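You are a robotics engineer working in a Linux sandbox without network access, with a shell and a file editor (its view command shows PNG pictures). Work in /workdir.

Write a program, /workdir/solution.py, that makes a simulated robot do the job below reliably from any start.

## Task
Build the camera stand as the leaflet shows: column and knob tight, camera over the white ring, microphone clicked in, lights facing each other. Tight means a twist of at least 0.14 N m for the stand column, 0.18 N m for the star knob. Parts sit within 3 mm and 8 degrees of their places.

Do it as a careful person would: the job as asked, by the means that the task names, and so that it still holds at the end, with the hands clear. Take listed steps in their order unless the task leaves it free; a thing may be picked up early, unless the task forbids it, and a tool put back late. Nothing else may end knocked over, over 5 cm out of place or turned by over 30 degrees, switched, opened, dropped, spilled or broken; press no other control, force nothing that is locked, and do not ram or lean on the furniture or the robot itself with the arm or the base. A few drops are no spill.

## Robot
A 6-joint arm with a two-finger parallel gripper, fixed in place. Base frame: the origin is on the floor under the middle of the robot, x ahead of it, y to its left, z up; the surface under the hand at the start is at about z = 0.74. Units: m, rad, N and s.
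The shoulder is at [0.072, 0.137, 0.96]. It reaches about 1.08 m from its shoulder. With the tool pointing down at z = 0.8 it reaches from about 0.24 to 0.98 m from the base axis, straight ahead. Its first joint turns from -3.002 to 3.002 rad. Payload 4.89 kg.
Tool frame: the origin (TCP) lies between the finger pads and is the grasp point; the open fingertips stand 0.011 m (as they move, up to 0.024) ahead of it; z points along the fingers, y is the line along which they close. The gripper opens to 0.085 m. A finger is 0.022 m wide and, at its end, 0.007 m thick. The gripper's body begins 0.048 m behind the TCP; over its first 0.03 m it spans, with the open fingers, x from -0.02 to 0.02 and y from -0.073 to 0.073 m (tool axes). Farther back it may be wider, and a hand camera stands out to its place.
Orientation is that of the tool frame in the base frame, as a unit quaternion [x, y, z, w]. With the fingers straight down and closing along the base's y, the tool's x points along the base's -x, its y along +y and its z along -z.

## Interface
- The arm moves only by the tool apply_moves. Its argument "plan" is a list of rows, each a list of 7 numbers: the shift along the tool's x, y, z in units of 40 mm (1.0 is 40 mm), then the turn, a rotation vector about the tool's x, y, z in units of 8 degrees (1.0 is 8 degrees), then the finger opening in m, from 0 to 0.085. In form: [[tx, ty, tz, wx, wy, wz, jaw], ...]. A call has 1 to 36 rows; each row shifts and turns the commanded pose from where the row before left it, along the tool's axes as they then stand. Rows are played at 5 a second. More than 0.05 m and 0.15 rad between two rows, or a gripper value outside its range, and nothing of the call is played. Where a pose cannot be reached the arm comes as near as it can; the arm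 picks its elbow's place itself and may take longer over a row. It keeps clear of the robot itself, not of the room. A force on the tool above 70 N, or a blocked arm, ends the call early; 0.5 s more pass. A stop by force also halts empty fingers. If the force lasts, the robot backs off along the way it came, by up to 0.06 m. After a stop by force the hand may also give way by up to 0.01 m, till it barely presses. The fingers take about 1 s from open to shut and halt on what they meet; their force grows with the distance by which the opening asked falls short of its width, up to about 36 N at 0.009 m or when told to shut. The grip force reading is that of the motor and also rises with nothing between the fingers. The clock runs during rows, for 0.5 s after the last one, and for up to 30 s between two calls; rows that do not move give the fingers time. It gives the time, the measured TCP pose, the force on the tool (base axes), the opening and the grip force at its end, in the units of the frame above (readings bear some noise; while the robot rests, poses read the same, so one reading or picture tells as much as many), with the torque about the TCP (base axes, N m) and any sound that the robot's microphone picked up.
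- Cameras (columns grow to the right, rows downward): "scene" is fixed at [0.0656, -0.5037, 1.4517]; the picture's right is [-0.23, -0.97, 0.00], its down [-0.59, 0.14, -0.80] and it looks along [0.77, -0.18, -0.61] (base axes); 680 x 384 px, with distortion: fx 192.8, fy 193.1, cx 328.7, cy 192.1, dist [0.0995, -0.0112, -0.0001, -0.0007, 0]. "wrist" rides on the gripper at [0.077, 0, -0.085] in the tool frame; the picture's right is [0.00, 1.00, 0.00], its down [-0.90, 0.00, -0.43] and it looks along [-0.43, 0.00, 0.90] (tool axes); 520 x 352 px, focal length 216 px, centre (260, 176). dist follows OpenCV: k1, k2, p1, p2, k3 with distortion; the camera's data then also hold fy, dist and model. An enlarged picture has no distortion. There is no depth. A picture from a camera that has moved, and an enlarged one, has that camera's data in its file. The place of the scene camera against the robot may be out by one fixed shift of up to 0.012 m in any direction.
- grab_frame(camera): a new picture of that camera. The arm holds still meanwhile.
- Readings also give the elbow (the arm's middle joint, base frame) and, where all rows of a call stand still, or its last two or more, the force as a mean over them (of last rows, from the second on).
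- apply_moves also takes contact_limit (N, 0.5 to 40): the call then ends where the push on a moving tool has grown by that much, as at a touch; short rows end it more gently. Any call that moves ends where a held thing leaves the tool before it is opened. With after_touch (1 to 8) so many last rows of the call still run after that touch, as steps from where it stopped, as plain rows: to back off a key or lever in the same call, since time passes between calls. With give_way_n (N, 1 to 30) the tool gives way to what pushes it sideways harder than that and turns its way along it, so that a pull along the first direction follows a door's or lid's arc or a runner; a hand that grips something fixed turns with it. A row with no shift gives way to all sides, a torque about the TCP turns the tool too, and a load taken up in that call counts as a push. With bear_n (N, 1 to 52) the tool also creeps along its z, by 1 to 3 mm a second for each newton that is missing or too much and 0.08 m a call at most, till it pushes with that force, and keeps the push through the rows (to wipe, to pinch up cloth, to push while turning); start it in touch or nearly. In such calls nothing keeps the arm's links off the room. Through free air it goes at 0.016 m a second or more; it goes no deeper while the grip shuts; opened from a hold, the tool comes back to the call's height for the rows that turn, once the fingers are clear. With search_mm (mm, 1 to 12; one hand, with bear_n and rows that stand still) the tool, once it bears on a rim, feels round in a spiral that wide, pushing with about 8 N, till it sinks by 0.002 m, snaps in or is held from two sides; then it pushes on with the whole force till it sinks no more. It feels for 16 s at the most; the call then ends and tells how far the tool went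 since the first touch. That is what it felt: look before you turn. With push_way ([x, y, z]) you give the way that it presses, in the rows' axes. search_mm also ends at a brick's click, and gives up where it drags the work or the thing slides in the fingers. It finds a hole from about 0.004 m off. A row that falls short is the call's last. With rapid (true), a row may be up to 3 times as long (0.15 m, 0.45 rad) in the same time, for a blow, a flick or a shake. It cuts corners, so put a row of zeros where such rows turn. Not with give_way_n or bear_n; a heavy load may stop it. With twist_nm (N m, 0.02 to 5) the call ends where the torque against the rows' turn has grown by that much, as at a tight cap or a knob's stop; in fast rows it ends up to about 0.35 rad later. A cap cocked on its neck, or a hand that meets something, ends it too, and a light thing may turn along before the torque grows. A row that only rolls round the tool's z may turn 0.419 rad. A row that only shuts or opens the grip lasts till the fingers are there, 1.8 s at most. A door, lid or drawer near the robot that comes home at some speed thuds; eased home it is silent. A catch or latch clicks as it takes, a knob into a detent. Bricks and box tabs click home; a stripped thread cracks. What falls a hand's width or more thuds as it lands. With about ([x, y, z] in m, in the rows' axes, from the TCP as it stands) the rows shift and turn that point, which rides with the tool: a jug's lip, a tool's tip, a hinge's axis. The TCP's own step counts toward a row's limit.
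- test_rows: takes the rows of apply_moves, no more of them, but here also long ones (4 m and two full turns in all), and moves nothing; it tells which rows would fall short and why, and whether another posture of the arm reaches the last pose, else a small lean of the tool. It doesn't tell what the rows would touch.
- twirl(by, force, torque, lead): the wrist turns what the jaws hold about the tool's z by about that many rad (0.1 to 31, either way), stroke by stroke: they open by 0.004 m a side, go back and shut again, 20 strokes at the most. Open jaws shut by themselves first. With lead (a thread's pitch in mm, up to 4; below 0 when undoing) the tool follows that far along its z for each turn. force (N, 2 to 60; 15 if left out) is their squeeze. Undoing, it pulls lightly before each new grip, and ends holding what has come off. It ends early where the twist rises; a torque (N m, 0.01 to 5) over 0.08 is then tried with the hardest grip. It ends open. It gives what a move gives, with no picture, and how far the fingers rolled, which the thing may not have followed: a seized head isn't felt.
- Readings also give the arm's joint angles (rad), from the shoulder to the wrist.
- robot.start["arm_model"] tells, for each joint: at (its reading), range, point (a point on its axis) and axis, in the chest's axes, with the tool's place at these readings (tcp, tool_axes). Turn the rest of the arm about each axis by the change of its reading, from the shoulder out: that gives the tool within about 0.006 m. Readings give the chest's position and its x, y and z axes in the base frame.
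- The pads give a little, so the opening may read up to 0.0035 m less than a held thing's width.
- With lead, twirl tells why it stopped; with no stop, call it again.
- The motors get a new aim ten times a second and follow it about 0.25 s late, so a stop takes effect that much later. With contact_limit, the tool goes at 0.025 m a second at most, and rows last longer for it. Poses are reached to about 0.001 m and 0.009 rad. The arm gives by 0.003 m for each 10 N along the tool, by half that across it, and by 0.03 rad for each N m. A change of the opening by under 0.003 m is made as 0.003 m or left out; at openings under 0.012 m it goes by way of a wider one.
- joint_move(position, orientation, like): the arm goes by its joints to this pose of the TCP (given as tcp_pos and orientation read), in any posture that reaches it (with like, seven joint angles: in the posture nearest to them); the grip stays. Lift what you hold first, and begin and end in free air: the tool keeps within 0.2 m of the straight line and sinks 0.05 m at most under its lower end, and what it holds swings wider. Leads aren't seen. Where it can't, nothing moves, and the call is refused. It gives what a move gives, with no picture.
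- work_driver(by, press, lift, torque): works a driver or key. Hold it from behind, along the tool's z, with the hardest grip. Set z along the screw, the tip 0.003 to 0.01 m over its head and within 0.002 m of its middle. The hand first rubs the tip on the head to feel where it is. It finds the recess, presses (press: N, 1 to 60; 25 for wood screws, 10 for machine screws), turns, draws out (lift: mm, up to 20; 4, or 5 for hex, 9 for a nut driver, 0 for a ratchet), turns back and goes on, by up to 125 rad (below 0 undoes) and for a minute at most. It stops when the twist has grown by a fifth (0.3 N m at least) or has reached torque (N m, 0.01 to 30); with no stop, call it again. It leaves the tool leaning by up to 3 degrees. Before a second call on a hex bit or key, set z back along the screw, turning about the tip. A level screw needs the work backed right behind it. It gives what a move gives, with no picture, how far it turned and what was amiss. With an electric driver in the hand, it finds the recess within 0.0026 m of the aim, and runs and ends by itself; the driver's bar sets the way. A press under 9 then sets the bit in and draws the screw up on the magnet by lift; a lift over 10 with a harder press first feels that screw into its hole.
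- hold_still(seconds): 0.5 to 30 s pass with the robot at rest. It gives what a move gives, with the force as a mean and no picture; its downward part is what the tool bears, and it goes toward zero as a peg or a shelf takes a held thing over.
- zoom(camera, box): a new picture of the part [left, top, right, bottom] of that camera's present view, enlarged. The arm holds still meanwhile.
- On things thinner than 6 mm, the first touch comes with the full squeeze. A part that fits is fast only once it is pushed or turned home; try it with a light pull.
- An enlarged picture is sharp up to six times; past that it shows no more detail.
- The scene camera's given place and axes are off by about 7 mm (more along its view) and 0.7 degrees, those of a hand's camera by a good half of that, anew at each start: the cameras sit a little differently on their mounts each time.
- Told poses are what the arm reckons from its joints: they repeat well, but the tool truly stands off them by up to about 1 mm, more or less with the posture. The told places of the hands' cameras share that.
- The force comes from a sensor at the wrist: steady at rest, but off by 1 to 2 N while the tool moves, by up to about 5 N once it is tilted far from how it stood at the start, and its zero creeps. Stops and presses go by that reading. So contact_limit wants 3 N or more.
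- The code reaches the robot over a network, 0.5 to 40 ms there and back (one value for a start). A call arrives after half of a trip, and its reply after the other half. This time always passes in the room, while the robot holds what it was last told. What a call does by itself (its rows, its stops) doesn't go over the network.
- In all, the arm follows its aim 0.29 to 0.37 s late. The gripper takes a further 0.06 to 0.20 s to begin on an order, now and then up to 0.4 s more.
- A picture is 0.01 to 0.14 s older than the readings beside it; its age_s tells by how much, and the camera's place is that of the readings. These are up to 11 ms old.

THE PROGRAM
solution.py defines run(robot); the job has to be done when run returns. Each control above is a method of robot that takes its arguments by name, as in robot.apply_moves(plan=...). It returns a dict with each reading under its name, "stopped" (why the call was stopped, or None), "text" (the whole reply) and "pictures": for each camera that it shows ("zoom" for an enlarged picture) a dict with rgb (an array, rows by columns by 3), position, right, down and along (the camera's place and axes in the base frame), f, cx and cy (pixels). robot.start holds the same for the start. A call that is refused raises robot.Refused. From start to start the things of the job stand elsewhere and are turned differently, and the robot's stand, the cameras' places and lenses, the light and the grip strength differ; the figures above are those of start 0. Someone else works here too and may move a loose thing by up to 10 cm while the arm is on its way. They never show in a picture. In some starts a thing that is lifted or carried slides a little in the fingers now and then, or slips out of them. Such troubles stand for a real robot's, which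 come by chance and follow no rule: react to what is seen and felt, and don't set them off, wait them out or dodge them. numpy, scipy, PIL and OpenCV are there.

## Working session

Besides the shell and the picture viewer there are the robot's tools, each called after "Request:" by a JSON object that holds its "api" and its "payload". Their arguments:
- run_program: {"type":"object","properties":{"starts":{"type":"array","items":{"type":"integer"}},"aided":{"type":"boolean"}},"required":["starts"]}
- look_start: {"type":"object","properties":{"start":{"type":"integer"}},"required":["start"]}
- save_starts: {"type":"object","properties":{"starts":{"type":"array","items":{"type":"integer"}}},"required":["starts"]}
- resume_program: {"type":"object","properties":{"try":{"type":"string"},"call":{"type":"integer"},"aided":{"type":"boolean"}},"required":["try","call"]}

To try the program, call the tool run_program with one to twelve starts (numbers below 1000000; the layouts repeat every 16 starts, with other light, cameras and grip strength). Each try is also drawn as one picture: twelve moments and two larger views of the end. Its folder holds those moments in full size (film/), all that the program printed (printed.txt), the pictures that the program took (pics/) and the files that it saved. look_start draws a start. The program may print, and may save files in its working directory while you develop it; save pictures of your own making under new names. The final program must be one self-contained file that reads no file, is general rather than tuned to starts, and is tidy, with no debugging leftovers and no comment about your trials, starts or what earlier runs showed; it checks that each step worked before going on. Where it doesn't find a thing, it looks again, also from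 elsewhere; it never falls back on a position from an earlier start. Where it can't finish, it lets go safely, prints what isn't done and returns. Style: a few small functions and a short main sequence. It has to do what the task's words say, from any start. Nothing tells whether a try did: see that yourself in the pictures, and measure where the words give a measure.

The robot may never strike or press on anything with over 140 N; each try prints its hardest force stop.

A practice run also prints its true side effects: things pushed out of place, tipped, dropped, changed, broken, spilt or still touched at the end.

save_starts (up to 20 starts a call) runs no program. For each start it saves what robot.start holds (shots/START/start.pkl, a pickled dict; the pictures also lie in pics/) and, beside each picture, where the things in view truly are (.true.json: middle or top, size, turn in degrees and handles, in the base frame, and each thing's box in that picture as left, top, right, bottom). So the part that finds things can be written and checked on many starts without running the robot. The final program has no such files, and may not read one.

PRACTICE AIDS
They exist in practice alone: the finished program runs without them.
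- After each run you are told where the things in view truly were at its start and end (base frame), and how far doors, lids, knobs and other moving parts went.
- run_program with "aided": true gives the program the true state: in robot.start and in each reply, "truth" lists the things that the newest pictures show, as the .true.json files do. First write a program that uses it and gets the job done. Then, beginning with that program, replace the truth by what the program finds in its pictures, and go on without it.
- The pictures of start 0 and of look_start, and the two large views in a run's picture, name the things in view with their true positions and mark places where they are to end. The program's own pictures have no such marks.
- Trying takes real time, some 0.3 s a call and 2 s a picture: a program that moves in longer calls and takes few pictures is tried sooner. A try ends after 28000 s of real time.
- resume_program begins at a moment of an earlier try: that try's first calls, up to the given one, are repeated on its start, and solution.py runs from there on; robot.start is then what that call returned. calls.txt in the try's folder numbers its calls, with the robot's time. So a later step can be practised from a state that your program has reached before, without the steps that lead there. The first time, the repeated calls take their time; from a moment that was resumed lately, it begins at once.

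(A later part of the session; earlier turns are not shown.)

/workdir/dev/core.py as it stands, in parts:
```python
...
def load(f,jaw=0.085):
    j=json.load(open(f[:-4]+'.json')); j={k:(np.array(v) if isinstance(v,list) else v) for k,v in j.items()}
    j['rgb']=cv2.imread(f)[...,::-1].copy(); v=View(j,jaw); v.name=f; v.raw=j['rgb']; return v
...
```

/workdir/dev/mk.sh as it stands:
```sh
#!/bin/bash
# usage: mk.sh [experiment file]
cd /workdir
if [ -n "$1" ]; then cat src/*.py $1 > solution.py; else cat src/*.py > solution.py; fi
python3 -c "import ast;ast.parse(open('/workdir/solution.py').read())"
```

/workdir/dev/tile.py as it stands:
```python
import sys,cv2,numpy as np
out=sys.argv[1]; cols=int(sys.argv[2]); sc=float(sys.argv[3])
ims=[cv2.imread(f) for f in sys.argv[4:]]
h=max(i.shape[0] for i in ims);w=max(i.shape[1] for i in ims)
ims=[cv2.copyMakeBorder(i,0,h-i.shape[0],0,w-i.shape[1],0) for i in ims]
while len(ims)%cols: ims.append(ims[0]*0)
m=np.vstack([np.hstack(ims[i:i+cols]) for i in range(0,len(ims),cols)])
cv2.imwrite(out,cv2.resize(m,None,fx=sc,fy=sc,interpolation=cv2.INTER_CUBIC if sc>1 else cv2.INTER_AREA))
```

```bash
cd /workdir; cat dev/lst.py dev/d2.py; python3 dev/lst.py 0 2; ls start0/pics shots/0/pics runs/008_start16 runs/008_start16/pics; python3 -c "
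import json
T=json.load(open('runs/008_start16/truth.json'))
for t in T[:40]: print(t)
"
```

```text
import json,sys
for s in range(int(sys.argv[1]),int(sys.argv[2])):
    print('start',s)
    seen=[]
    for cam in ['scene','wrist']:
        for t in json.load(open(f'shots/{s}/pics/000_{cam}.true.json'))['things']:
            k=(t['name'],str(t.get('centre')))
            if k in seen: continue
            seen.append(k)
            if 'yaw' in t: print('   ',t['name'],t['centre'],t['yaw'],t['tilt'],t['foot_top_z'])
            else: print('   ',t)
from core import *
from scipy.optimize import least_squares
def matches(V):
    sift=cv2.SIFT_create(contrastThreshold=0.008,enable_precise_upscale=True)
    F=[]
    for v in V:
        k,d=sift.detectAndCompute(cv2.cvtColor(v.raw,cv2.COLOR_RGB2GRAY),None); F.append((np.array([x.pt for x in k]).reshape(-1,2),d))
    M=[]
    for i in range(len(V)):
        for j in range(i):
            if len(F[i][0])<5 or len(F[j][0])<5: continue
            ms=[a for a,b in cv2.BFMatcher().knnMatch(F[i][1],F[j][1],k=2) if a.distance<0.75*b.distance]
            if len(ms)<4: continue
            a=F[i][0][[x.queryIdx for x in ms]];b=F[j][0][[x.trainIdx for x in ms]]
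            r,P=tri(V,i,j,a,b,View.mount_error,1)
            ok=(abs(r)<3)&(abs(P[:,2]-.8)<.1)&(length(V[i].told[:3,3]-V[j].told[:3,3])>.05)
            if ok.sum()>=4: M.append((i,j,a[ok],b[ok]))
    return M
def tri(V,i,j,a,b,E,k,D=None):
    out=[]
    for n,u in ((i,a),(j,b)):
        v=V[n]; T=v.told@E if D is None else D[n]@v.told@E
        out+= [T[:3,3],unit(np.c_[(u-v.centre)/(v.focal*k),np.ones(len(u))]@T[:3,:3].T)]
    t1,d1,t2,d2=out; n=np.cross(d1,d2); s=length(n)
    return n@(t1-t2)/s*1000, t1+d1*((np.cross(t2-t1,d2)*n).sum(1)/s**2)[:,None]
if __name__=='__main__':
  for run,m in (('006_start14',np.load('m14.npy')),('005_start3',shift([-.001,-.0017,0])@turn([0,.009,0]))):
    V=[load(f) for f in sorted(glob.glob(f'/workdir/runs/{run}/pics/*.png')) if 'scene' not in f][1:]
    View.mount_error=m; M=matches(V)
    for usef in (0,1):
        res=lambda x: np.concatenate([tri(V,*mm,m@shift(x[:3])@turn(x[3:6]),1+usef*x[6])[0] for mm in M])
        x=np.zeros(7)
        for sc in (1,.3): x=least_squares(res,x,loss='cauchy',f_scale=sc,x_scale=1e-3).x
        View.mount_error=m@shift(x[:3])@turn(x[3:6]); r=res(x); print(run,len(r),np.median(abs(r)),me(),x[6])
        P=np.concatenate([tri(V,*mm,View.mount_error,1+usef*x[6])[1] for mm in M]); P=P[(abs(r)<.5)&(abs(P[:,2]-.74)<.004)]; print('  table',np.median(P[:,2]),len(P))
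        if not usef: np.save(f'mf_{run}.npy',View.mount_error)
start 0
    camera stand base [0.679, -0.032, 0.76] -89.0 0 [0.74, 0.781]
    stop collar [0.745, 0.22, 0.756] -70.0 0 [0.748, 0.764]
    camera arm [0.781, -0.473, 0.764] 127.0 5 [0.739, 0.789]
    brass washer [0.663, 0.364, 0.752] 53.0 0 [0.748, 0.757]
    counterweight [0.587, -0.415, 0.759] 12.0 0 [0.748, 0.77]
    cube camera [0.804, -0.336, 0.77] -7.0 0 [0.748, 0.792]
    lamp post [0.828, 0.34, 0.798] -90.0 0 [0.748, 0.848]
    film light [0.653, 0.266, 0.776] -117.0 0 [0.748, 0.804]
    lamp post [0.828, 0.28, 0.798] -90.0 0 [0.748, 0.848]
    film light [0.898, 0.185, 0.768] -42.0 0 [0.74, 0.796]
    stand column [0.711, 0.357, 0.763] -1.0 88 [0.743, 0.783]
    star knob [0.641, -0.337, 0.763] -18.0 0 [0.748, 0.778]
    microphone [0.795, -0.248, 0.759] 95.0 91 [0.748, 0.77]
    white parts board [0.713, 0.26, 0.754] -90.0 0 [0.74, 0.768]
start 1
    camera stand base [0.58, -0.139, 0.76] -83.0 0 [0.74, 0.781]
    stop collar [0.796, 0.074, 0.748] 54.0 0 [0.74, 0.756]
    camera arm [0.624, -0.599, 0.763] 10.0 3 [0.74, 0.787]
    brass washer [0.661, 0.113, 0.752] -32.0 0 [0.748, 0.757]
    counterweight [0.47, -0.434, 0.759] 113.0 0 [0.748, 0.77]
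    cube camera [0.801, -0.352, 0.764] 69.0 40 [0.734, 0.795]
    lamp post [0.728, 0.24, 0.798] -90.0 0 [0.748, 0.848]
    film light [0.674, 0.246, 0.776] 159.0 0 [0.748, 0.804]
    lamp post [0.728, 0.18, 0.798] -90.0 0 [0.748, 0.848]
    film light [0.525, 0.269, 0.776] -121.0 0 [0.748, 0.804]
    stand column [0.574, 0.163, 0.763] -3.0 89 [0.747, 0.779]
    star knob [0.526, -0.344, 0.763] -154.0 0 [0.748, 0.778]
    microphone [0.701, -0.388, 0.759] -177.0 91 [0.746, 0.772]
    cream parts board [0.613, -0.44, 0.75] -90.0 0 [0.74, 0.76]
runs/008_start16:
calls.txt
film
film.png
pics
printed.txt
solution.py
truth.json

runs/008_start16/pics:
000_scene.json
000_scene.png
000_wrist.json
000_wrist.png
002_zoom.json
002_zoom.png
005_zoom.json
005_zoom.png
007_zoom.json
007_zoom.png
010_zoom.json
010_zoom.png
013_zoom.json
013_zoom.png
015_zoom.json
015_zoom.png
018_zoom.json
018_zoom.png
022_zoom.json
022_zoom.png
026_zoom.json
026_zoom.png
030_zoom.json
030_zoom.png
033_zoom.json
033_zoom.png
035_zoom.json
035_zoom.png

shots/0/pics:
000_scene.json
000_scene.png
000_scene.true.json
000_wrist.json
000_wrist.png
000_wrist.true.json

start0/pics:
000_scene.json
000_scene.png
000_wrist.json
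000_wrist.png
{'name': 'camera stand base', 'centre': [0.679, -0.032, 0.76], 'size': [0.28, 0.22, 0.041], 'yaw': -89.0, 'tilt': 0, 'foot_top_z': [0.74, 0.781]}
{'name': 'stop collar', 'centre': [0.745, 0.22, 0.756], 'size': [0.034, 0.034, 0.016], 'yaw': -70.0, 'tilt': 0, 'foot_top_z': [0.748, 0.764]}
{'name': 'camera arm', 'centre': [0.781, -0.473, 0.764], 'size': [0.052, 0.227, 0.034], 'yaw': 127.0, 'tilt': 5, 'foot_top_z': [0.739, 0.789]}
{'name': 'brass washer', 'centre': [0.663, 0.364, 0.752], 'size': [0.028, 0.028, 0.009], 'yaw': 53.0, 'tilt': 0, 'foot_top_z': [0.748, 0.757]}
{'name': 'counterweight', 'centre': [0.587, -0.415, 0.759], 'size': [0.034, 0.034, 0.022], 'yaw': 12.0, 'tilt': 0, 'foot_top_z': [0.748, 0.77]}
{'name': 'cube camera', 'centre': [0.804, -0.336, 0.77], 'size': [0.042, 0.042, 0.044], 'yaw': -7.0, 'tilt': 0, 'foot_top_z': [0.748, 0.792]}
{'name': 'lamp post', 'centre': [0.828, 0.34, 0.798], 'size': [0.014, 0.014, 0.1], 'yaw': -90.0, 'tilt': 0, 'foot_top_z': [0.748, 0.848]}
{'name': 'film light', 'centre': [0.653, 0.266, 0.776], 'size': [0.054, 0.028, 0.056], 'yaw': -117.0, 'tilt': 0, 'foot_top_z': [0.748, 0.804]}
{'name': 'lamp post', 'centre': [0.828, 0.28, 0.798], 'size': [0.014, 0.014, 0.1], 'yaw': -90.0, 'tilt': 0, 'foot_top_z': [0.748, 0.848]}
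{'name': 'film light', 'centre': [0.898, 0.185, 0.768], 'size': [0.054, 0.028, 0.056], 'yaw': -42.0, 'tilt': 0, 'foot_top_z': [0.74, 0.796]}
{'name': 'stand column', 'centre': [0.711, 0.357, 0.763], 'size': [0.03, 0.03, 0.185], 'yaw': -1.0, 'tilt': 88, 'foot_top_z': [0.743, 0.783]}
{'name': 'star knob', 'centre': [0.641, -0.337, 0.763], 'size': [0.042, 0.042, 0.03], 'yaw': -18.0, 'tilt': 0, 'foot_top_z': [0.748, 0.778]}
{'name': 'microphone', 'centre': [0.795, -0.248, 0.759], 'size': [0.022, 0.022, 0.064], 'yaw': 95.0, 'tilt': 91, 'foot_top_z': [0.748, 0.77]}
{'name': 'white parts board', 'centre': [0.713, 0.26, 0.754], 'size': [0.26, 0.33, 0.028], 'yaw': -90.0, 'tilt': 0, 'foot_top_z': [0.74, 0.768]}
{'name': 'cream parts board', 'centre': [0.712, -0.332, 0.75], 'size': [0.26, 0.33, 0.02], 'yaw': -91.0, 'tilt': 0, 'foot_top_z': [0.74, 0.76]}
{'name': 'camera stand leaflet', 'centre': [1.068, -0.183, 0.873], 'size': [0.42, 0.193, 0.265], 'yaw': -80.0, 'tilt': 0, 'foot_top_z': [0.74, 1.005]}
{'name': 'blue napkin', 'centre': [0.748, 0.583, 0.759], 'corners': [[0.759, 0.466, 0.741], [0.85, 0.634, 0.741], [0.673, 0.683, 0.743], [0.614, 0.581, 0.745]], 'top_z': 0.802, 'own_corners': [[0.85, 0.634, 0.741], [0.793, 0.542, 0.741], [0.788, 0.527, 0.749], [0.673, 0.683, 0.743]], 'lies_open': 0.25}
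```

View /workdir/start0/pics/000_wrist.png

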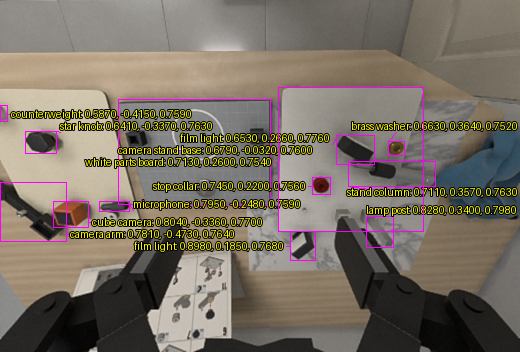

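View /workdir/start0/pics/000_scene.png

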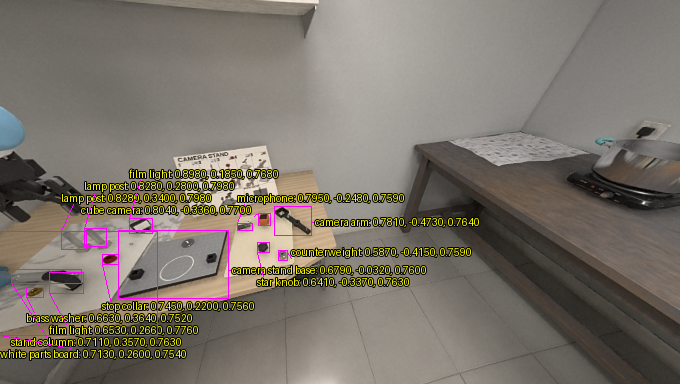

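```bash
cd /workdir; dev/mk.sh dev/e3.py; cat runs/008_start16/printed.txt | head -40; cat runs/008_start16/calls.txt | head -5
```

```text
1 2.5 s apply_moves
2 2.5 s zoom
3 5.5 s apply_moves
4 5.5 s zoom
5 8.4 s apply_moves
```

Request:
{"api": "run_program", "payload": {"starts": [20,21,22,23,24,25,26,27,28,29,30,31], "aided": true}}

```text
start 20: the program ran to its end; ended at 68 s after 27 calls; force stops 0; side effects: none; picture: runs/009_start20/film.png
truly, at the start (base frame, m): camera stand base middle [0.658, -0.238, 0.76], turned 93.0 degrees; stop collar middle [0.763, 0.048, 0.756], turned 101.0 degrees; camera arm middle [0.78, -0.63, 0.765], turned 148.0 degrees; brass washer middle [0.631, 0.181, 0.752], turned 165.0 degrees; counterweight middle [0.621, -0.633, 0.759], turned 47.0 degrees; cube camera middle [0.748, -0.48, 0.77], turned -90.0 degrees; lamp post middle [0.828, 0.14, 0.798], turned -90.0 degrees; film light middle [0.846, 0.022, 0.776], turned -180.0 degrees; lamp post middle [0.828, 0.08, 0.798], turned -90.0 degrees; film light middle [0.92, 0.221, 0.754], turned 120.0 degrees; stand column middle [0.748, 0.186, 0.763], turned 11.0 degrees; star knob middle [0.603, -0.443, 0.763], turned -23.0 degrees; microphone middle [0.866, -0.477, 0.759], turned -90.0 degrees; door lever middle [0.489, 0.572, 1.021], turned to -0.0 degrees (shut 0.0, open 40.0); door middle [0.2, 0.572, 0.999], turned to 0.0 degrees (shut 0.0, open 100.0); blue napkin middle [0.748, 0.383, 0.759], its own corners [[0.85, 0.435, 0.741], [0.793, 0.342, 0.741], [0.788, 0.327, 0.749], [0.673, 0.483, 0.743]], 25% lying open
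truly, at the end (base frame, m): camera stand base middle [0.658, -0.238, 0.76], turned 93.0 degrees; stop collar middle [0.763, 0.048, 0.756], turned 101.0 degrees; camera arm middle [0.78, -0.63, 0.765], turned 148.0 degrees; brass washer middle [0.631, 0.181, 0.752], turned 165.0 degrees; counterweight middle [0.621, -0.633, 0.759], turned 47.0 degrees; cube camera middle [0.748, -0.48, 0.77], turned -90.0 degrees; lamp post middle [0.828, 0.14, 0.798], turned -90.0 degrees; film light middle [0.846, 0.022, 0.776], turned -180.0 degrees; lamp post middle [0.828, 0.08, 0.798], turned -90.0 degrees; film light middle [0.92, 0.221, 0.754], turned 120.0 degrees; stand column middle [0.748, 0.186, 0.763], turned 11.0 degrees; star knob middle [0.603, -0.443, 0.763], turned -23.0 degrees; microphone middle [0.866, -0.477, 0.759], turned -90.0 degrees; cream parts board middle [0.713, -0.54, 0.75], turned -90.0 degrees
truly, parts that move: door lever turns from 0 (shut) to 40 (open) degrees: -0 at the start, -0 to -0 on the way, -0 at the end; door turns from 0 (shut) to 100 (open) degrees: 0 at the start, 0 to 0 on the way, 0 at the end

start 21: the program ran to its end; ended at 67 s after 27 calls; force stops 0; side effects: none; picture: runs/009_start21/film.png
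truly, at the start (base frame, m): camera stand base middle [0.655, -0.043, 0.76], turned -87.0 degrees; stop collar middle [0.719, 0.235, 0.756], turned -123.0 degrees; camera arm middle [0.665, -0.41, 0.765], turned -90.0 degrees; brass washer middle [0.664, 0.249, 0.752], turned -30.0 degrees; counterweight middle [0.623, -0.3, 0.759], turned 95.0 degrees; cube camera middle [0.7, -0.315, 0.77], turned -78.0 degrees; lamp post middle [0.792, 0.359, 0.798], turned -97.0 degrees; film light middle [0.818, 0.205, 0.776], turned -65.0 degrees; lamp post middle [0.785, 0.299, 0.798], turned -97.0 degrees; film light middle [0.721, 0.38, 0.776], turned 30.0 degrees; stand column middle [0.613, 0.274, 0.763], turned 133.0 degrees; star knob middle [0.554, -0.261, 0.763], turned 26.0 degrees; microphone middle [0.897, -0.205, 0.751], turned 35.0 degrees; white parts board middle [0.669, 0.293, 0.754], turned -97.0 degrees; blue napkin middle [0.698, 0.583, 0.759], its own corners [[0.8, 0.635, 0.741], [0.743, 0.542, 0.741], [0.738, 0.527, 0.749], [0.623, 0.683, 0.743]], 25% lying open
truly, at the end (base frame, m): camera stand base middle [0.655, -0.043, 0.76], turned -87.0 degrees; stop collar middle [0.719, 0.235, 0.756], turned -123.0 degrees; camera arm middle [0.665, -0.41, 0.765], turned -90.0 degrees; counterweight middle [0.623, -0.3, 0.759], turned 95.0 degrees; cube camera middle [0.7, -0.315, 0.77], turned -78.0 degrees; lamp post middle [0.792, 0.359, 0.798], turned -97.0 degrees; film light middle [0.818, 0.205, 0.776], turned -65.0 degrees; lamp post middle [0.785, 0.299, 0.798], turned -97.0 degrees; film light middle [0.721, 0.38, 0.776], turned 30.0 degrees; stand column middle [0.613, 0.274, 0.763], turned 133.0 degrees; star knob middle [0.554, -0.261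, 0.763], turned 26.0 degrees; microphone middle [0.897, -0.205, 0.751], turned 35.0 degrees; cream parts board middle [0.663, -0.34, 0.75], turned -90.0 degrees; camera stand leaflet middle [1.024, -0.258, 0.873], turned -81.0 degrees

start 22: the program ran to its end; ended at 68 s after 27 calls; force stops 0; side effects: none; picture: runs/009_start22/film.png
truly, at the start (base frame, m): camera stand base middle [0.638, -0.145, 0.76], turned 168.0 degrees; stop collar middle [0.756, 0.138, 0.756], turned -91.0 degrees; camera arm middle [0.675, -0.576, 0.765], turned 85.0 degrees; brass washer middle [0.728, 0.296, 0.75], turned 52.0 degrees; counterweight middle [0.54, -0.388, 0.759], turned 110.0 degrees; cube camera middle [0.717, -0.443, 0.77], turned 19.0 degrees; lamp post middle [0.778, 0.24, 0.798], turned -90.0 degrees; film light middle [0.81, 0.308, 0.768], turned -89.0 degrees; lamp post middle [0.778, 0.18, 0.798], turned -90.0 degrees; film light middle [0.585, 0.097, 0.776], turned -60.0 degrees; stand column middle [0.64, 0.284, 0.763], turned -128.0 degrees; star knob middle [0.513, -0.492, 0.763], turned -173.0 degrees; microphone middle [0.774, -0.468, 0.759], turned -104.0 degrees; white parts board middle [0.663, 0.16, 0.754], turned -90.0 degrees
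truly, at the end (base frame, m): camera stand base middle [0.638, -0.145, 0.76], turned 168.0 degrees; stop collar middle [0.756, 0.138, 0.756], turned -91.0 degrees; camera arm middle [0.675, -0.576, 0.765], turned 85.0 degrees; brass washer middle [0.728, 0.296, 0.75], turned 52.0 degrees; counterweight middle [0.54, -0.388, 0.759], turned 110.0 degrees; cube camera middle [0.717, -0.443, 0.77], turned 19.0 degrees; lamp post middle [0.778, 0.24, 0.798], turned -90.0 degrees; film light middle [0.81, 0.308, 0.768], turned -89.0 degrees; lamp post middle [0.778, 0.18, 0.798], turned -90.0 degrees; film light middle [0.585, 0.097, 0.776], turned -60.0 degrees; stand column middle [0.64, 0.284, 0.763], turned -128.0 degrees; star knob middle [0.513, -0.492, 0.763], turned -173.0 degrees; microphone middle [0.774, -0.468, 0.759], turned -104.0 degrees; cream parts board middle [0.668, -0.457, 0.75], turned -87.0 degrees; camera stand leaflet middle [1.034, -0.276, 0.873], turned -100.0 degrees
truly, parts that move: door lever turns from 0 (shut) to 40 (open) degrees: -0 at the start, -0 to -0 on the way, -0 at the end
miss [ 0.42 -0.58  1.14] time_s: 11.2
tcp_pos: [0.5144, -0.5854, 1.0776]
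orientation: [0.004, 0.991, -0.033, 0.13]
force: [0.2, 0.2, 0.3]
mean force: [0.1, -0.09, 0.49]
moment: [-0.03, 0.05, -0.01]
grip_width: 0.085
finger_force: 0.1
joint angles: [-1.162, 0.464, 0.0, 1.223, 1.855, 1.36, -1.138]
elbow: [0.142, -0.172, 1.34]
joints allow a turn about the tool's z of: [4.189, -1.92]
chest position: [0.0002, -0.0002, 0.9601]
chest axes: [[1.0, 0.0, 0.0], [0.0, 1.0, 0.0], [0.0, 0.0, 1.0]]

start 23: the program ran to its end; ended at 70 s after 27 calls; force stops 0; side effects: none; picture: runs/009_start23/film.png
truly, at the start (base frame, m): camera stand base middle [0.538, -0.186, 0.76], turned 95.0 degrees; stop collar middle [0.66, 0.04, 0.756], turned 136.0 degrees; camera arm middle [0.609, -0.594, 0.765], turned -156.0 degrees; brass washer middle [0.792, 0.151, 0.748], turned 48.0 degrees; counterweight middle [0.441, -0.463, 0.751], turned 167.0 degrees; cube camera middle [0.756, -0.456, 0.77], turned -27.0 degrees; lamp post middle [0.728, 0.19, 0.798], turned -90.0 degrees; film light middle [0.669, 0.166, 0.776], turned -141.0 degrees; lamp post middle [0.728, 0.13, 0.798], turned -90.0 degrees; film light middle [0.553, 0.2, 0.776], turned 171.0 degrees; stand column middle [0.768, 0.044, 0.763], turned 26.0 degrees; star knob middle [0.501, -0.398, 0.763], turned -55.0 degrees; microphone middle [0.781, -0.399, 0.759], turned -11.0 degrees; cream parts board middle [0.626, -0.487, 0.75], turned -89.0 degrees
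truly, at the end (base frame, m): camera stand base middle [0.538, -0.186, 0.76], turned 95.0 degrees; camera arm middle [0.609, -0.594, 0.765], turned -156.0 degrees; counterweight middle [0.441, -0.463, 0.751], turned 167.0 degrees; cube camera middle [0.756, -0.456, 0.77], turned -27.0 degrees; film light middle [0.553, 0.2, 0.776], turned 171.0 degrees; stand column middle [0.768, 0.044, 0.763], turned 26.0 degrees; star knob middle [0.501, -0.398, 0.763], turned -55.0 degrees; microphone middle [0.781, -0.399, 0.759], turned -11.0 degrees; cream parts board middle [0.626, -0.487, 0.75], turned -89.0 degrees

start 24: the program ran to its end; ended at 69 s after 27 calls; force stops 0; side effects: none; picture: runs/009_start24/film.png
truly, at the start (base frame, m): camera stand base middle [0.674, -0.252, 0.76], turned 12.0 degrees; stop collar middle [0.652, -0.017, 0.756], turned 88.0 degrees; camera arm middle [0.709, -0.687, 0.764], turned 55.0 degrees; brass washer middle [0.883, -0.018, 0.75], turned 137.0 degrees; counterweight middle [0.638, -0.441, 0.759], turned -95.0 degrees; cube camera middle [0.79, -0.492, 0.77], turned 166.0 degrees; lamp post middle [0.828, 0.14, 0.798], turned -90.0 degrees; film light middle [0.857, 0.207, 0.768], turned -170.0 degrees; lamp post middle [0.828, 0.08, 0.798], turned -90.0 degrees; film light middle [0.75, 0.174, 0.776], turned 48.0 degrees; stand column middle [0.679, 0.14, 0.763], turned 82.0 degrees; star knob middle [0.707, -0.537, 0.763], turned 174.0 degrees; microphone middle [0.842, -0.542, 0.759], turned -23.0 degrees; white parts board middle [0.713, 0.06, 0.754], turned -90.0 degrees
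truly, at the end (base frame, m): camera stand base middle [0.674, -0.252, 0.76], turned 12.0 degrees; stop collar middle [0.652, -0.017, 0.756], turned 88.0 degrees; camera arm middle [0.709, -0.687, 0.764], turned 55.0 degrees; counterweight middle [0.638, -0.441, 0.759], turned -95.0 degrees; cube camera middle [0.79, -0.492, 0.77], turned 166.0 degrees; lamp post middle [0.828, 0.08, 0.798], turned -90.0 degrees; star knob middle [0.707, -0.537, 0.763], turned 174.0 degrees; microphone middle [0.842, -0.542, 0.759], turned -23.0 degrees; cream parts board middle [0.713, -0.54, 0.75], turned -90.0 degrees; camera stand leaflet middle [1.076, -0.364, 0.873], turned -71.0 degrees
truly, parts that move: door turns from 0 (shut) to 100 (open) degrees: 0 at the start, 0 to 0 on the way, 0 at the end

start 25: the program ran to its end; ended at 67 s after 27 calls; force stops 0; side effects: none; picture: runs/009_start25/film.png
truly, at the start (base frame, m): camera stand base middle [0.559, -0.197, 0.76], turned -173.0 degrees; stop collar middle [0.475, 0.217, 0.756], turned -10.0 degrees; camera arm middle [0.581, -0.631, 0.764], turned 174.0 degrees; brass washer middle [0.722, 0.204, 0.752], turned -1.0 degrees; counterweight middle [0.481, -0.585, 0.759], turned 139.0 degrees; cube camera middle [0.741, -0.445, 0.762], turned -134.0 degrees; lamp post middle [0.681, 0.192, 0.798], turned -92.0 degrees; film light middle [0.614, 0.137, 0.776], turned -6.0 degrees; lamp post middle [0.679, 0.132, 0.798], turned -92.0 degrees; film light middle [0.528, 0.32, 0.754], turned 172.0 degrees; stand column middle [0.704, 0.094, 0.763], turned 100.0 degrees; star knob middle [0.561, -0.407, 0.763], turned 21.0 degrees; microphone middle [0.69, -0.506, 0.759], turned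 17.0 degrees; white parts board middle [0.563, 0.116, 0.754], turned -92.0 degrees; blue napkin middle [0.598, 0.433, 0.758], its own corners [[0.7, 0.484, 0.741], [0.643, 0.392, 0.741], [0.638, 0.376, 0.749], [0.523, 0.533, 0.743]], 25% lying open
truly, at the end (base frame, m): camera stand base middle [0.559, -0.197, 0.76], turned -173.0 degrees; stop collar middle [0.475, 0.217, 0.756], turned -10.0 degrees; camera arm middle [0.581, -0.631, 0.764], turned 174.0 degrees; counterweight middle [0.481, -0.585, 0.759], turned 139.0 degrees; cube camera middle [0.741, -0.445, 0.762], turned -134.0 degrees; lamp post middle [0.681, 0.192, 0.798], turned -92.0 degrees; film light middle [0.614, 0.137, 0.776], turned -6.0 degrees; lamp post middle [0.679, 0.132, 0.798], turned -92.0 degrees; film light middle [0.528, 0.32, 0.754], turned 172.0 degrees; stand column middle [0.704, 0.094, 0.763], turned 100.0 degrees; star knob middle [0.561, -0.407, 0.763], turned 21.0 degrees; microphone middle [0.69, -0.506, 0.759], turned 17.0 degrees; cream parts board middle [0.563, -0.49, 0.75], turned -90.0 degrees; camera stand leaflet middle [0.935, -0.329, 0.873], turned -90.0 degrees
truly, parts that move: door lever turns from 0 (shut) to 40 (open) degrees: -0 at the start, -0 to -0 on the way, -0 at the end

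start 26: the program ran to its end; ended at 70 s after 27 calls; force stops 0; side effects: none; picture: runs/009_start26/film.png
truly, at the start (base frame, m): camera stand base middle [0.75, -0.139, 0.76], turned -93.0 degrees; stop collar middle [0.943, 0.181, 0.752], turned -139.0 degrees; camera arm middle [0.818, -0.575, 0.764], turned 89.0 degrees; brass washer middle [0.731, 0.116, 0.752], turned -118.0 degrees; counterweight middle [0.752, -0.435, 0.759], turned 111.0 degrees; cube camera middle [0.895, -0.439, 0.77], turned -10.0 degrees; lamp post middle [0.878, 0.24, 0.798], turned -90.0 degrees; film light middle [0.782, 0.27, 0.776], turned 28.0 degrees; lamp post middle [0.878, 0.18, 0.798], turned -90.0 degrees; film light middle [0.925, 0.277, 0.776], turned 112.0 degrees; stand column middle [0.665, 0.178, 0.763], turned 70.0 degrees; star knob middle [0.644, -0.386, 0.763], turned 140.0 degrees; microphone middle [0.817, -0.369, 0.759], turned 7.0 degrees
truly, at the end (base frame, m): camera stand base middle [0.75, -0.139, 0.76], turned -93.0 degrees; camera arm middle [0.818, -0.575, 0.764], turned 89.0 degrees; brass washer middle [0.731, 0.116, 0.752], turned -118.0 degrees; counterweight middle [0.752, -0.435, 0.759], turned 111.0 degrees; cube camera middle [0.895, -0.439, 0.77], turned -10.0 degrees; lamp post middle [0.878, 0.24, 0.798], turned -90.0 degrees; film light middle [0.782, 0.27, 0.776], turned 28.0 degrees; lamp post middle [0.878, 0.18, 0.798], turned -90.0 degrees; film light middle [0.925, 0.277, 0.776], turned 112.0 degrees; stand column middle [0.665, 0.178, 0.763], turned 70.0 degrees; star knob middle [0.644, -0.386, 0.763], turned 140.0 degrees; microphone middle [0.817, -0.369, 0.759], turned 7.0 degrees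; cream parts board middle [0.763, -0.44, 0.75], turned -90.0 degrees; camera stand leaflet middle [1.108, -0.276, 0.873], turned -91.0 degrees
truly, parts that move: door lever turns from 0 (shut) to 40 (open) degrees: -0 at the start, -0 to -0 on the way, -0 at the end

start 27: the program ran to its end; ended at 68 s after 27 calls; force stops 0; side effects: none; picture: runs/009_start27/film.png
truly, at the start (base frame, m): camera stand base middle [0.695, -0.189, 0.76], turned -95.0 degrees; stop collar middle [0.694, 0.054, 0.756], turned -77.0 degrees; camera arm middle [0.737, -0.646, 0.763], turned 119.0 degrees; brass washer middle [0.688, 0.257, 0.744], turned -66.0 degrees; counterweight middle [0.677, -0.455, 0.759], turned 116.0 degrees; cube camera middle [0.807, -0.484, 0.77], turned 178.0 degrees; lamp post middle [0.828, 0.19, 0.798], turned -90.0 degrees; film light middle [0.864, 0.306, 0.767], turned 159.0 degrees; lamp post middle [0.828, 0.13, 0.798], turned -90.0 degrees; film light middle [0.655, 0.119, 0.776], turned -76.0 degrees; stand column middle [0.776, 0.191, 0.763], turned 70.0 degrees; star knob middle [0.709, -0.529, 0.763], turned 115.0 degrees; microphone middle [0.871, -0.493, 0.759], turned 146.0 degrees; white parts board middle [0.713, 0.11, 0.754], turned -90.0 degrees
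truly, at the end (base frame, m): camera stand base middle [0.695, -0.189, 0.76], turned -95.0 degrees; stop collar middle [0.694, 0.054, 0.756], turned -77.0 degrees; camera arm middle [0.737, -0.646, 0.763], turned 119.0 degrees; brass washer middle [0.688, 0.257, 0.744], turned -66.0 degrees; counterweight middle [0.677, -0.455, 0.759], turned 116.0 degrees; cube camera middle [0.807, -0.484, 0.77], turned 178.0 degrees; lamp post middle [0.828, 0.19, 0.798], turned -90.0 degrees; film light middle [0.864, 0.306, 0.767], turned 159.0 degrees; lamp post middle [0.828, 0.13, 0.798], turned -90.0 degrees; film light middle [0.655, 0.119, 0.776], turned -76.0 degrees; stand column middle [0.776, 0.191, 0.763], turned 70.0 degrees; star knob middle [0.709, -0.529, 0.763], turned 115.0 degrees; microphone middle [0.871, -0.493, 0.759], turned 146.0 degrees; cream parts board middle [0.71, -0.493, 0.75], turned -88.0 degrees

start 28: the program ran to its end; ended at 68 s after 27 calls; force stops 0; side effects: none; picture: runs/009_start28/film.png
truly, at the start (base frame, m): camera stand base middle [0.606, -0.073, 0.76], turned -169.0 degrees; stop collar middle [0.71, 0.304, 0.756], turned -91.0 degrees; camera arm middle [0.661, -0.525, 0.764], turned -117.0 degrees; brass washer middle [0.837, 0.231, 0.749], turned -65.0 degrees; counterweight middle [0.488, -0.392, 0.756], turned -67.0 degrees; cube camera middle [0.714, -0.298, 0.77], turned 84.0 degrees; lamp post middle [0.778, 0.29, 0.798], turned -90.0 degrees; film light middle [0.872, 0.279, 0.754], turned -94.0 degrees; lamp post middle [0.778, 0.23, 0.798], turned -90.0 degrees; film light middle [0.573, 0.215, 0.776], turned 47.0 degrees; stand column middle [0.681, 0.21, 0.763], turned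 -89.0 degrees; star knob middle [0.643, -0.367, 0.763], turned -121.0 degrees; microphone middle [0.881, -0.383, 0.751], turned 147.0 degrees; door lever middle [0.439, 0.722, 1.021], turned to -0.0 degrees (shut 0.0, open 40.0); white parts board middle [0.663, 0.21, 0.754], turned -90.0 degrees
truly, at the end (base frame, m): camera stand base middle [0.606, -0.073, 0.76], turned -169.0 degrees; stop collar middle [0.71, 0.304, 0.756], turned -91.0 degrees; camera arm middle [0.661, -0.525, 0.764], turned -117.0 degrees; brass washer middle [0.837, 0.231, 0.749], turned -65.0 degrees; counterweight middle [0.488, -0.392, 0.756], turned -67.0 degrees; cube camera middle [0.714, -0.298, 0.77], turned 84.0 degrees; lamp post middle [0.778, 0.29, 0.798], turned -90.0 degrees; film light middle [0.872, 0.279, 0.754], turned -94.0 degrees; lamp post middle [0.778, 0.23, 0.798], turned -90.0 degrees; film light middle [0.573, 0.215, 0.776], turned 47.0 degrees; stand column middle [0.681, 0.21, 0.763], turned -89.0 degrees; star knob middle [0.643, -0.367, 0.763], turned -121.0 degrees; microphone middle [0.881, -0.383, 0.751], turned 147.0 degrees; cream parts board middle [0.663, -0.39, 0.75], turned -90.0 degrees; white parts board middle [0.663, 0.21, 0.754], turned -90.0 degrees
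truly, parts that move: door lever turns from 0 (shut) to 40 (open) degrees: -0 at the start, -0 to -0 on the way, -0 at the end

start 29: the program ran to its end; ended at 67 s after 27 calls; force stops 0; side effects: none; picture: runs/009_start29/film.png
truly, at the start (base frame, m): camera stand base middle [0.645, -0.098, 0.76], turned -90.0 degrees; stop collar middle [0.846, 0.201, 0.748], turned -144.0 degrees; camera arm middle [0.739, -0.498, 0.765], turned -61.0 degrees; brass washer middle [0.582, 0.142, 0.752], turned 29.0 degrees; counterweight middle [0.572, -0.461, 0.759], turned -107.0 degrees; cube camera middle [0.719, -0.298, 0.77], turned -61.0 degrees; lamp post middle [0.777, 0.269, 0.798], turned -91.0 degrees; film light middle [0.672, 0.16, 0.776], turned -2.0 degrees; lamp post middle [0.776, 0.209, 0.798], turned -91.0 degrees; film light middle [0.616, 0.264, 0.776], turned 16.0 degrees; stand column middle [0.72, 0.227, 0.763], turned -78.0 degrees; star knob middle [0.827, -0.257, 0.763], turned -158.0 degrees; microphone middle [0.777, -0.363, 0.759], turned 148.0 degrees; door lever middle [0.439, 0.722, 1.021], turned to -0.0 degrees (shut 0.0, open 40.0); white parts board middle [0.661, 0.19, 0.754], turned -91.0 degrees; blue napkin middle [0.698, 0.533, 0.759], its own corners [[0.8, 0.585, 0.741], [0.743, 0.492, 0.741], [0.738, 0.477, 0.749], [0.623, 0.633, 0.743]], 25% lying open
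truly, at the end (base frame, m): camera stand base middle [0.645, -0.098, 0.76], turned -90.0 degrees; camera arm middle [0.739, -0.498, 0.765], turned -61.0 degrees; brass washer middle [0.582, 0.142, 0.752], turned 29.0 degrees; counterweight middle [0.572, -0.461, 0.759], turned -107.0 degrees; cube camera middle [0.719, -0.298, 0.77], turned -61.0 degrees; lamp post middle [0.777, 0.269, 0.798], turned -91.0 degrees; film light middle [0.672, 0.16, 0.776], turned -2.0 degrees; film light middle [0.616, 0.264, 0.776], turned 16.0 degrees; stand column middle [0.72, 0.227, 0.763], turned -78.0 degrees; star knob middle [0.827, -0.257, 0.763], turned -158.0 degrees; microphone middle [0.777, -0.363, 0.759], turned 148.0 degrees; cream parts board middle [0.68, -0.389, 0.75], turned -88.0 degrees; white parts board middle [0.661, 0.19, 0.754], turned -91.0 degrees
truly, parts that move: door lever turns from 0 (shut) to 40 (open) degrees: -0 at the start, -0 to -0 on the way, -0 at the end

start 30: the program ran to its end; ended at 68 s after 27 calls; force stops 0; side effects: none; picture: runs/009_start30/film.png
truly, at the start (base frame, m): camera stand base middle [0.599, -0.13, 0.76], turned -92.0 degrees; stop collar middle [0.787, 0.231, 0.753], turned -108.0 degrees; camera arm middle [0.67, -0.579, 0.764], turned 120.0 degrees; brass washer middle [0.648, 0.085, 0.752], turned -18.0 degrees; counterweight middle [0.486, -0.408, 0.759], turned -179.0 degrees; cube camera middle [0.725, -0.437, 0.77], turned -50.0 degrees; lamp post middle [0.728, 0.24, 0.798], turned -90.0 degrees; film light middle [0.669, 0.182, 0.776], turned 150.0 degrees; lamp post middle [0.728, 0.18, 0.798], turned -90.0 degrees; film light middle [0.584, 0.346, 0.754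], turned -1.0 degrees; stand column middle [0.595, 0.114, 0.763], turned 173.0 degrees; star knob middle [0.587, -0.367, 0.763], turned -111.0 degrees; microphone middle [0.691, -0.366, 0.759], turned 69.0 degrees; white parts board middle [0.613, 0.16, 0.754], turned -90.0 degrees
truly, at the end (base frame, m): camera stand base middle [0.599, -0.13, 0.76], turned -92.0 degrees; stop collar middle [0.787, 0.231, 0.753], turned -108.0 degrees; camera arm middle [0.67, -0.579, 0.764], turned 120.0 degrees; brass washer middle [0.648, 0.085, 0.752], turned -18.0 degrees; counterweight middle [0.486, -0.408, 0.759], turned -179.0 degrees; cube camera middle [0.725, -0.437, 0.77], turned -50.0 degrees; lamp post middle [0.728, 0.24, 0.798], turned -90.0 degrees; film light middle [0.669, 0.182, 0.776], turned 150.0 degrees; lamp post middle [0.728, 0.18, 0.798], turned -90.0 degrees; film light middle [0.584, 0.346, 0.754], turned -1.0 degrees; stand column middle [0.595, 0.114, 0.763], turned 173.0 degrees; star knob middle [0.587, -0.367, 0.763], turned -111.0 degrees; microphone middle [0.691, -0.366, 0.759], turned 69.0 degrees; cream parts board middle [0.613, -0.44, 0.75], turned -90.0 degrees; camera stand leaflet middle [0.993, -0.273, 0.873], turned -76.0 degrees; white parts board middle [0.613, 0.16, 0.754], turned -90.0 degrees

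start 31: the program ran to its end; ended at 68 s after 27 calls; force stops 0; side effects: none; picture: runs/009_start31/film.png
truly, at the start (base frame, m): camera stand base middle [0.654, -0.064, 0.76], turned 178.0 degrees; stop collar middle [0.737, 0.357, 0.748], turned 63.0 degrees; camera arm middle [0.766, -0.517, 0.765], turned -64.0 degrees; brass washer middle [0.879, 0.29, 0.75], turned 28.0 degrees; counterweight middle [0.565, -0.396, 0.759], turned 173.0 degrees; cube camera middle [0.764, -0.292, 0.77], turned -42.0 degrees; lamp post middle [0.823, 0.288, 0.798], turned -90.0 degrees; film light middle [0.716, 0.191, 0.776], turned 165.0 degrees; lamp post middle [0.823, 0.228, 0.798], turned -90.0 degrees; film light middle [0.71, 0.286, 0.776], turned 74.0 degrees; stand column middle [0.928, 0.383, 0.755], turned -65.0 degrees; star knob middle [0.698, -0.347, 0.763], turned -1.0 degrees; microphone middle [0.825, -0.399, 0.759], turned -120.0 degrees; white parts board middle [0.708, 0.208, 0.754], turned -90.0 degrees
truly, at the end (base frame, m): camera stand base middle [0.654, -0.064, 0.76], turned 178.0 degrees; stop collar middle [0.737, 0.357, 0.748], turned 63.0 degrees; camera arm middle [0.766, -0.517, 0.765], turned -64.0 degrees; brass washer middle [0.879, 0.29, 0.75], turned 28.0 degrees; counterweight middle [0.565, -0.396, 0.759], turned 173.0 degrees; cube camera middle [0.764, -0.292, 0.77], turned -42.0 degrees; lamp post middle [0.823, 0.288, 0.798], turned -90.0 degrees; film light middle [0.716, 0.191, 0.776], turned 165.0 degrees; lamp post middle [0.823, 0.228, 0.798], turned -90.0 degrees; film light middle [0.71, 0.286, 0.776], turned 74.0 degrees; stand column middle [0.928, 0.383, 0.755], turned -65.0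 degrees; star knob middle [0.698, -0.347, 0.763], turned -1.0 degrees; microphone middle [0.825, -0.399, 0.759], turned -120.0 degrees; cream parts board middle [0.722, -0.392, 0.75], turned -87.0 degrees; white parts board middle [0.708, 0.208, 0.754], turned -90.0 degrees
```

```bash
cd /workdir; python3 dev/tile.py dev/t.png 2 1.5 runs/009_start21/pics/0{02,10,13,18}_zoom.png 2>&1 | tail -1; ls runs/009_start21/pics/*.png; cat dev/d5.py | head -60
```

```text
AttributeError: 'NoneType' object has no attribute 'shape'
runs/009_start21/pics/000_scene.png
runs/009_start21/pics/000_wrist.png
runs/009_start21/pics/002_zoom.png
runs/009_start21/pics/004_zoom.png
runs/009_start21/pics/007_zoom.png
runs/009_start21/pics/009_zoom.png
runs/009_start21/pics/012_zoom.png
runs/009_start21/pics/014_zoom.png
runs/009_start21/pics/017_zoom.png
runs/009_start21/pics/021_zoom.png
runs/009_start21/pics/025_zoom.png
runs/009_start21/pics/029_zoom.png
runs/009_start21/pics/032_zoom.png
runs/009_start21/pics/034_zoom.png
from core import *
def views(run):
    return [load(f) for f in sorted(glob.glob(f'/workdir/runs/{run}/pics/*.png')) if 'scene' not in f][1:]
V3=views('005_start3');V14=views('006_start14')
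for V,run in ((V3,'005_start3'),(V14,'006_start14')):
    m=np.load(f'mf_{run}.npy')
    for v in V: v.told=v.told@m
LIE=turn(np.pi/2*Y)
def best(S,c,R0,views,n=24):
    out=[]
    for k in range(n):
        p=shift(c)@turn(k*2*np.pi/n*Z)@R0@shift(-S.middle)
        p=fit(S,p,views,[.002,.002,.002,.05,.05,.2],7*MM); out.append((agreement(S,p,views,width=1*MM)[0],k,p))
    s,k,p=max(out); print('  best',round(s,2),ps(p)); return p
ims=[]
def job(name,mk,P,free,sets,n=12):
    print(name)
    poses=[];vs=[]
    for c,R0,V in sets:
        p=best(mk(P),c,R0,V,n)
        for v in V: poses.append(p);vs.append([v])
    P,poses=fitdims(mk,P,poses,vs,free,slack=[.0005]*3+[.001]*3,reaches=(3,2,2,1.5,1.5,1,1,1,1))
    print('  ',[round(float(agreement(mk(P),p,v)[0]),2) for p,v in zip(poses,vs)])
    ims.extend([draw(v[0],[(mk(P),p)]) for p,v in zip(poses,vs)][:3])
I=np.eye(4)

job('light',lambda p:Shape(box(p['f'],p['f'],0,p['a'],BLACK),box(p['W'],p['t'],p['b'],p['H'],BLACK,(0,p['y']),fillet=2.5),box(p['w'],2,p['l'],p['u'],WHITE,(0,p['p']),fillet=.9)),
    dict(f=26,a=18,b=20,t=24,y=0,w=48,l=23,u=53,p=-12.5,W=54,H=56),list('fabtywlupH'),[([.674,.282,.776],I,V3[18:21]),([.523,.286,.776],I,V3[21:24]),([.669,.182,.776],I,V14[23:27])])
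job('knob',lambda p:Shape(disc(p['d'],0,p['a'],BLACK),disc(p['e'],p['a'],30,BLACK,fillet=2),*[disc(p['l'],p['a'],30,BLACK,(p['r']*np.cos(k*60*DEG),p['r']*np.sin(k*60*DEG)),fillet=2) for k in range(6)]),dict(d=22,a=12,e=37,l=16,r=13),list('daer'),[([.537,-.352,.763],I,V3[24:27]),([.587,-.367,.763],I,V14[27:30])],18)
job('cube',lambda p:Shape(disc(p['l'],0,p['a'],BLACK),box(p['w'],p['w'],p['a'],p['t'],ORANGE,fillet=3),box(p['s'],p['s'],42,p['u'],BLACK)),dict(l=28,a=6,w=42,t=43.6,s=34,u=44),list('lawtsu'),[([.725,-.437,.77],I,V14[33:35]),([.726,-.405,.77],I,V3[30:33])])
job('mic',lambda p:Shape(disc(p['p'],0,p['a'],BRASS,fillet=1),disc(p['d'],p['a'],p['b']+2,BLACK),disc(p['e'],p['b'],64,BLACK,fillet=4)),dict(p=6,a=9,d=16,b=35,e=22),list('padbe'),[([.691,-.366,.759],LIE,V14[35:38])],24)
job('arm',lambda p:Shape(disc(p['hd'],0,p['hh'],BLACK),mark(p['hm'],p['hh'],HOLE),box(p['w'],p['e']+85,0,p['t'],BLACK,(0,(p['e']-85)/2)),disc(p['pd'],p['t'],34,PLAIN,(0,p['py'])),
   disc(p['jd'],p['t'],p['jh'],PLAIN,(0,p['jy'])),mark(p['jm'],p['jh'],HOLE,(0,p['jy'])),box(52,52,0,p['ch'],BLACK,(0,p['cy']))),dict(hd=32,hh=18,hm=13,w=20,e=86,t=12,pd=8,py=75,jd=14,jh=22,jy=-60,jm=7,ch=18,cy=-115),
   'hd hh hm w e t pd py jd jh jy jm ch cy'.split(),[([.616,-.585,.762],turn(10*DEG*Y),V3[33:36]),([.67,-.579,.764],I,V14[38:39])],36)
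save('t.png',tile(ims,3))
```

```bash
cd /workdir; f=($(ls runs/009_start21/pics/*zoom.png)); python3 dev/tile.py dev/t.png 2 1.5 ${f[0]} ${f[2]} ${f[4]} ${f[5]} ${f[8]} ${f[9]}
```

```text
(no output)
```

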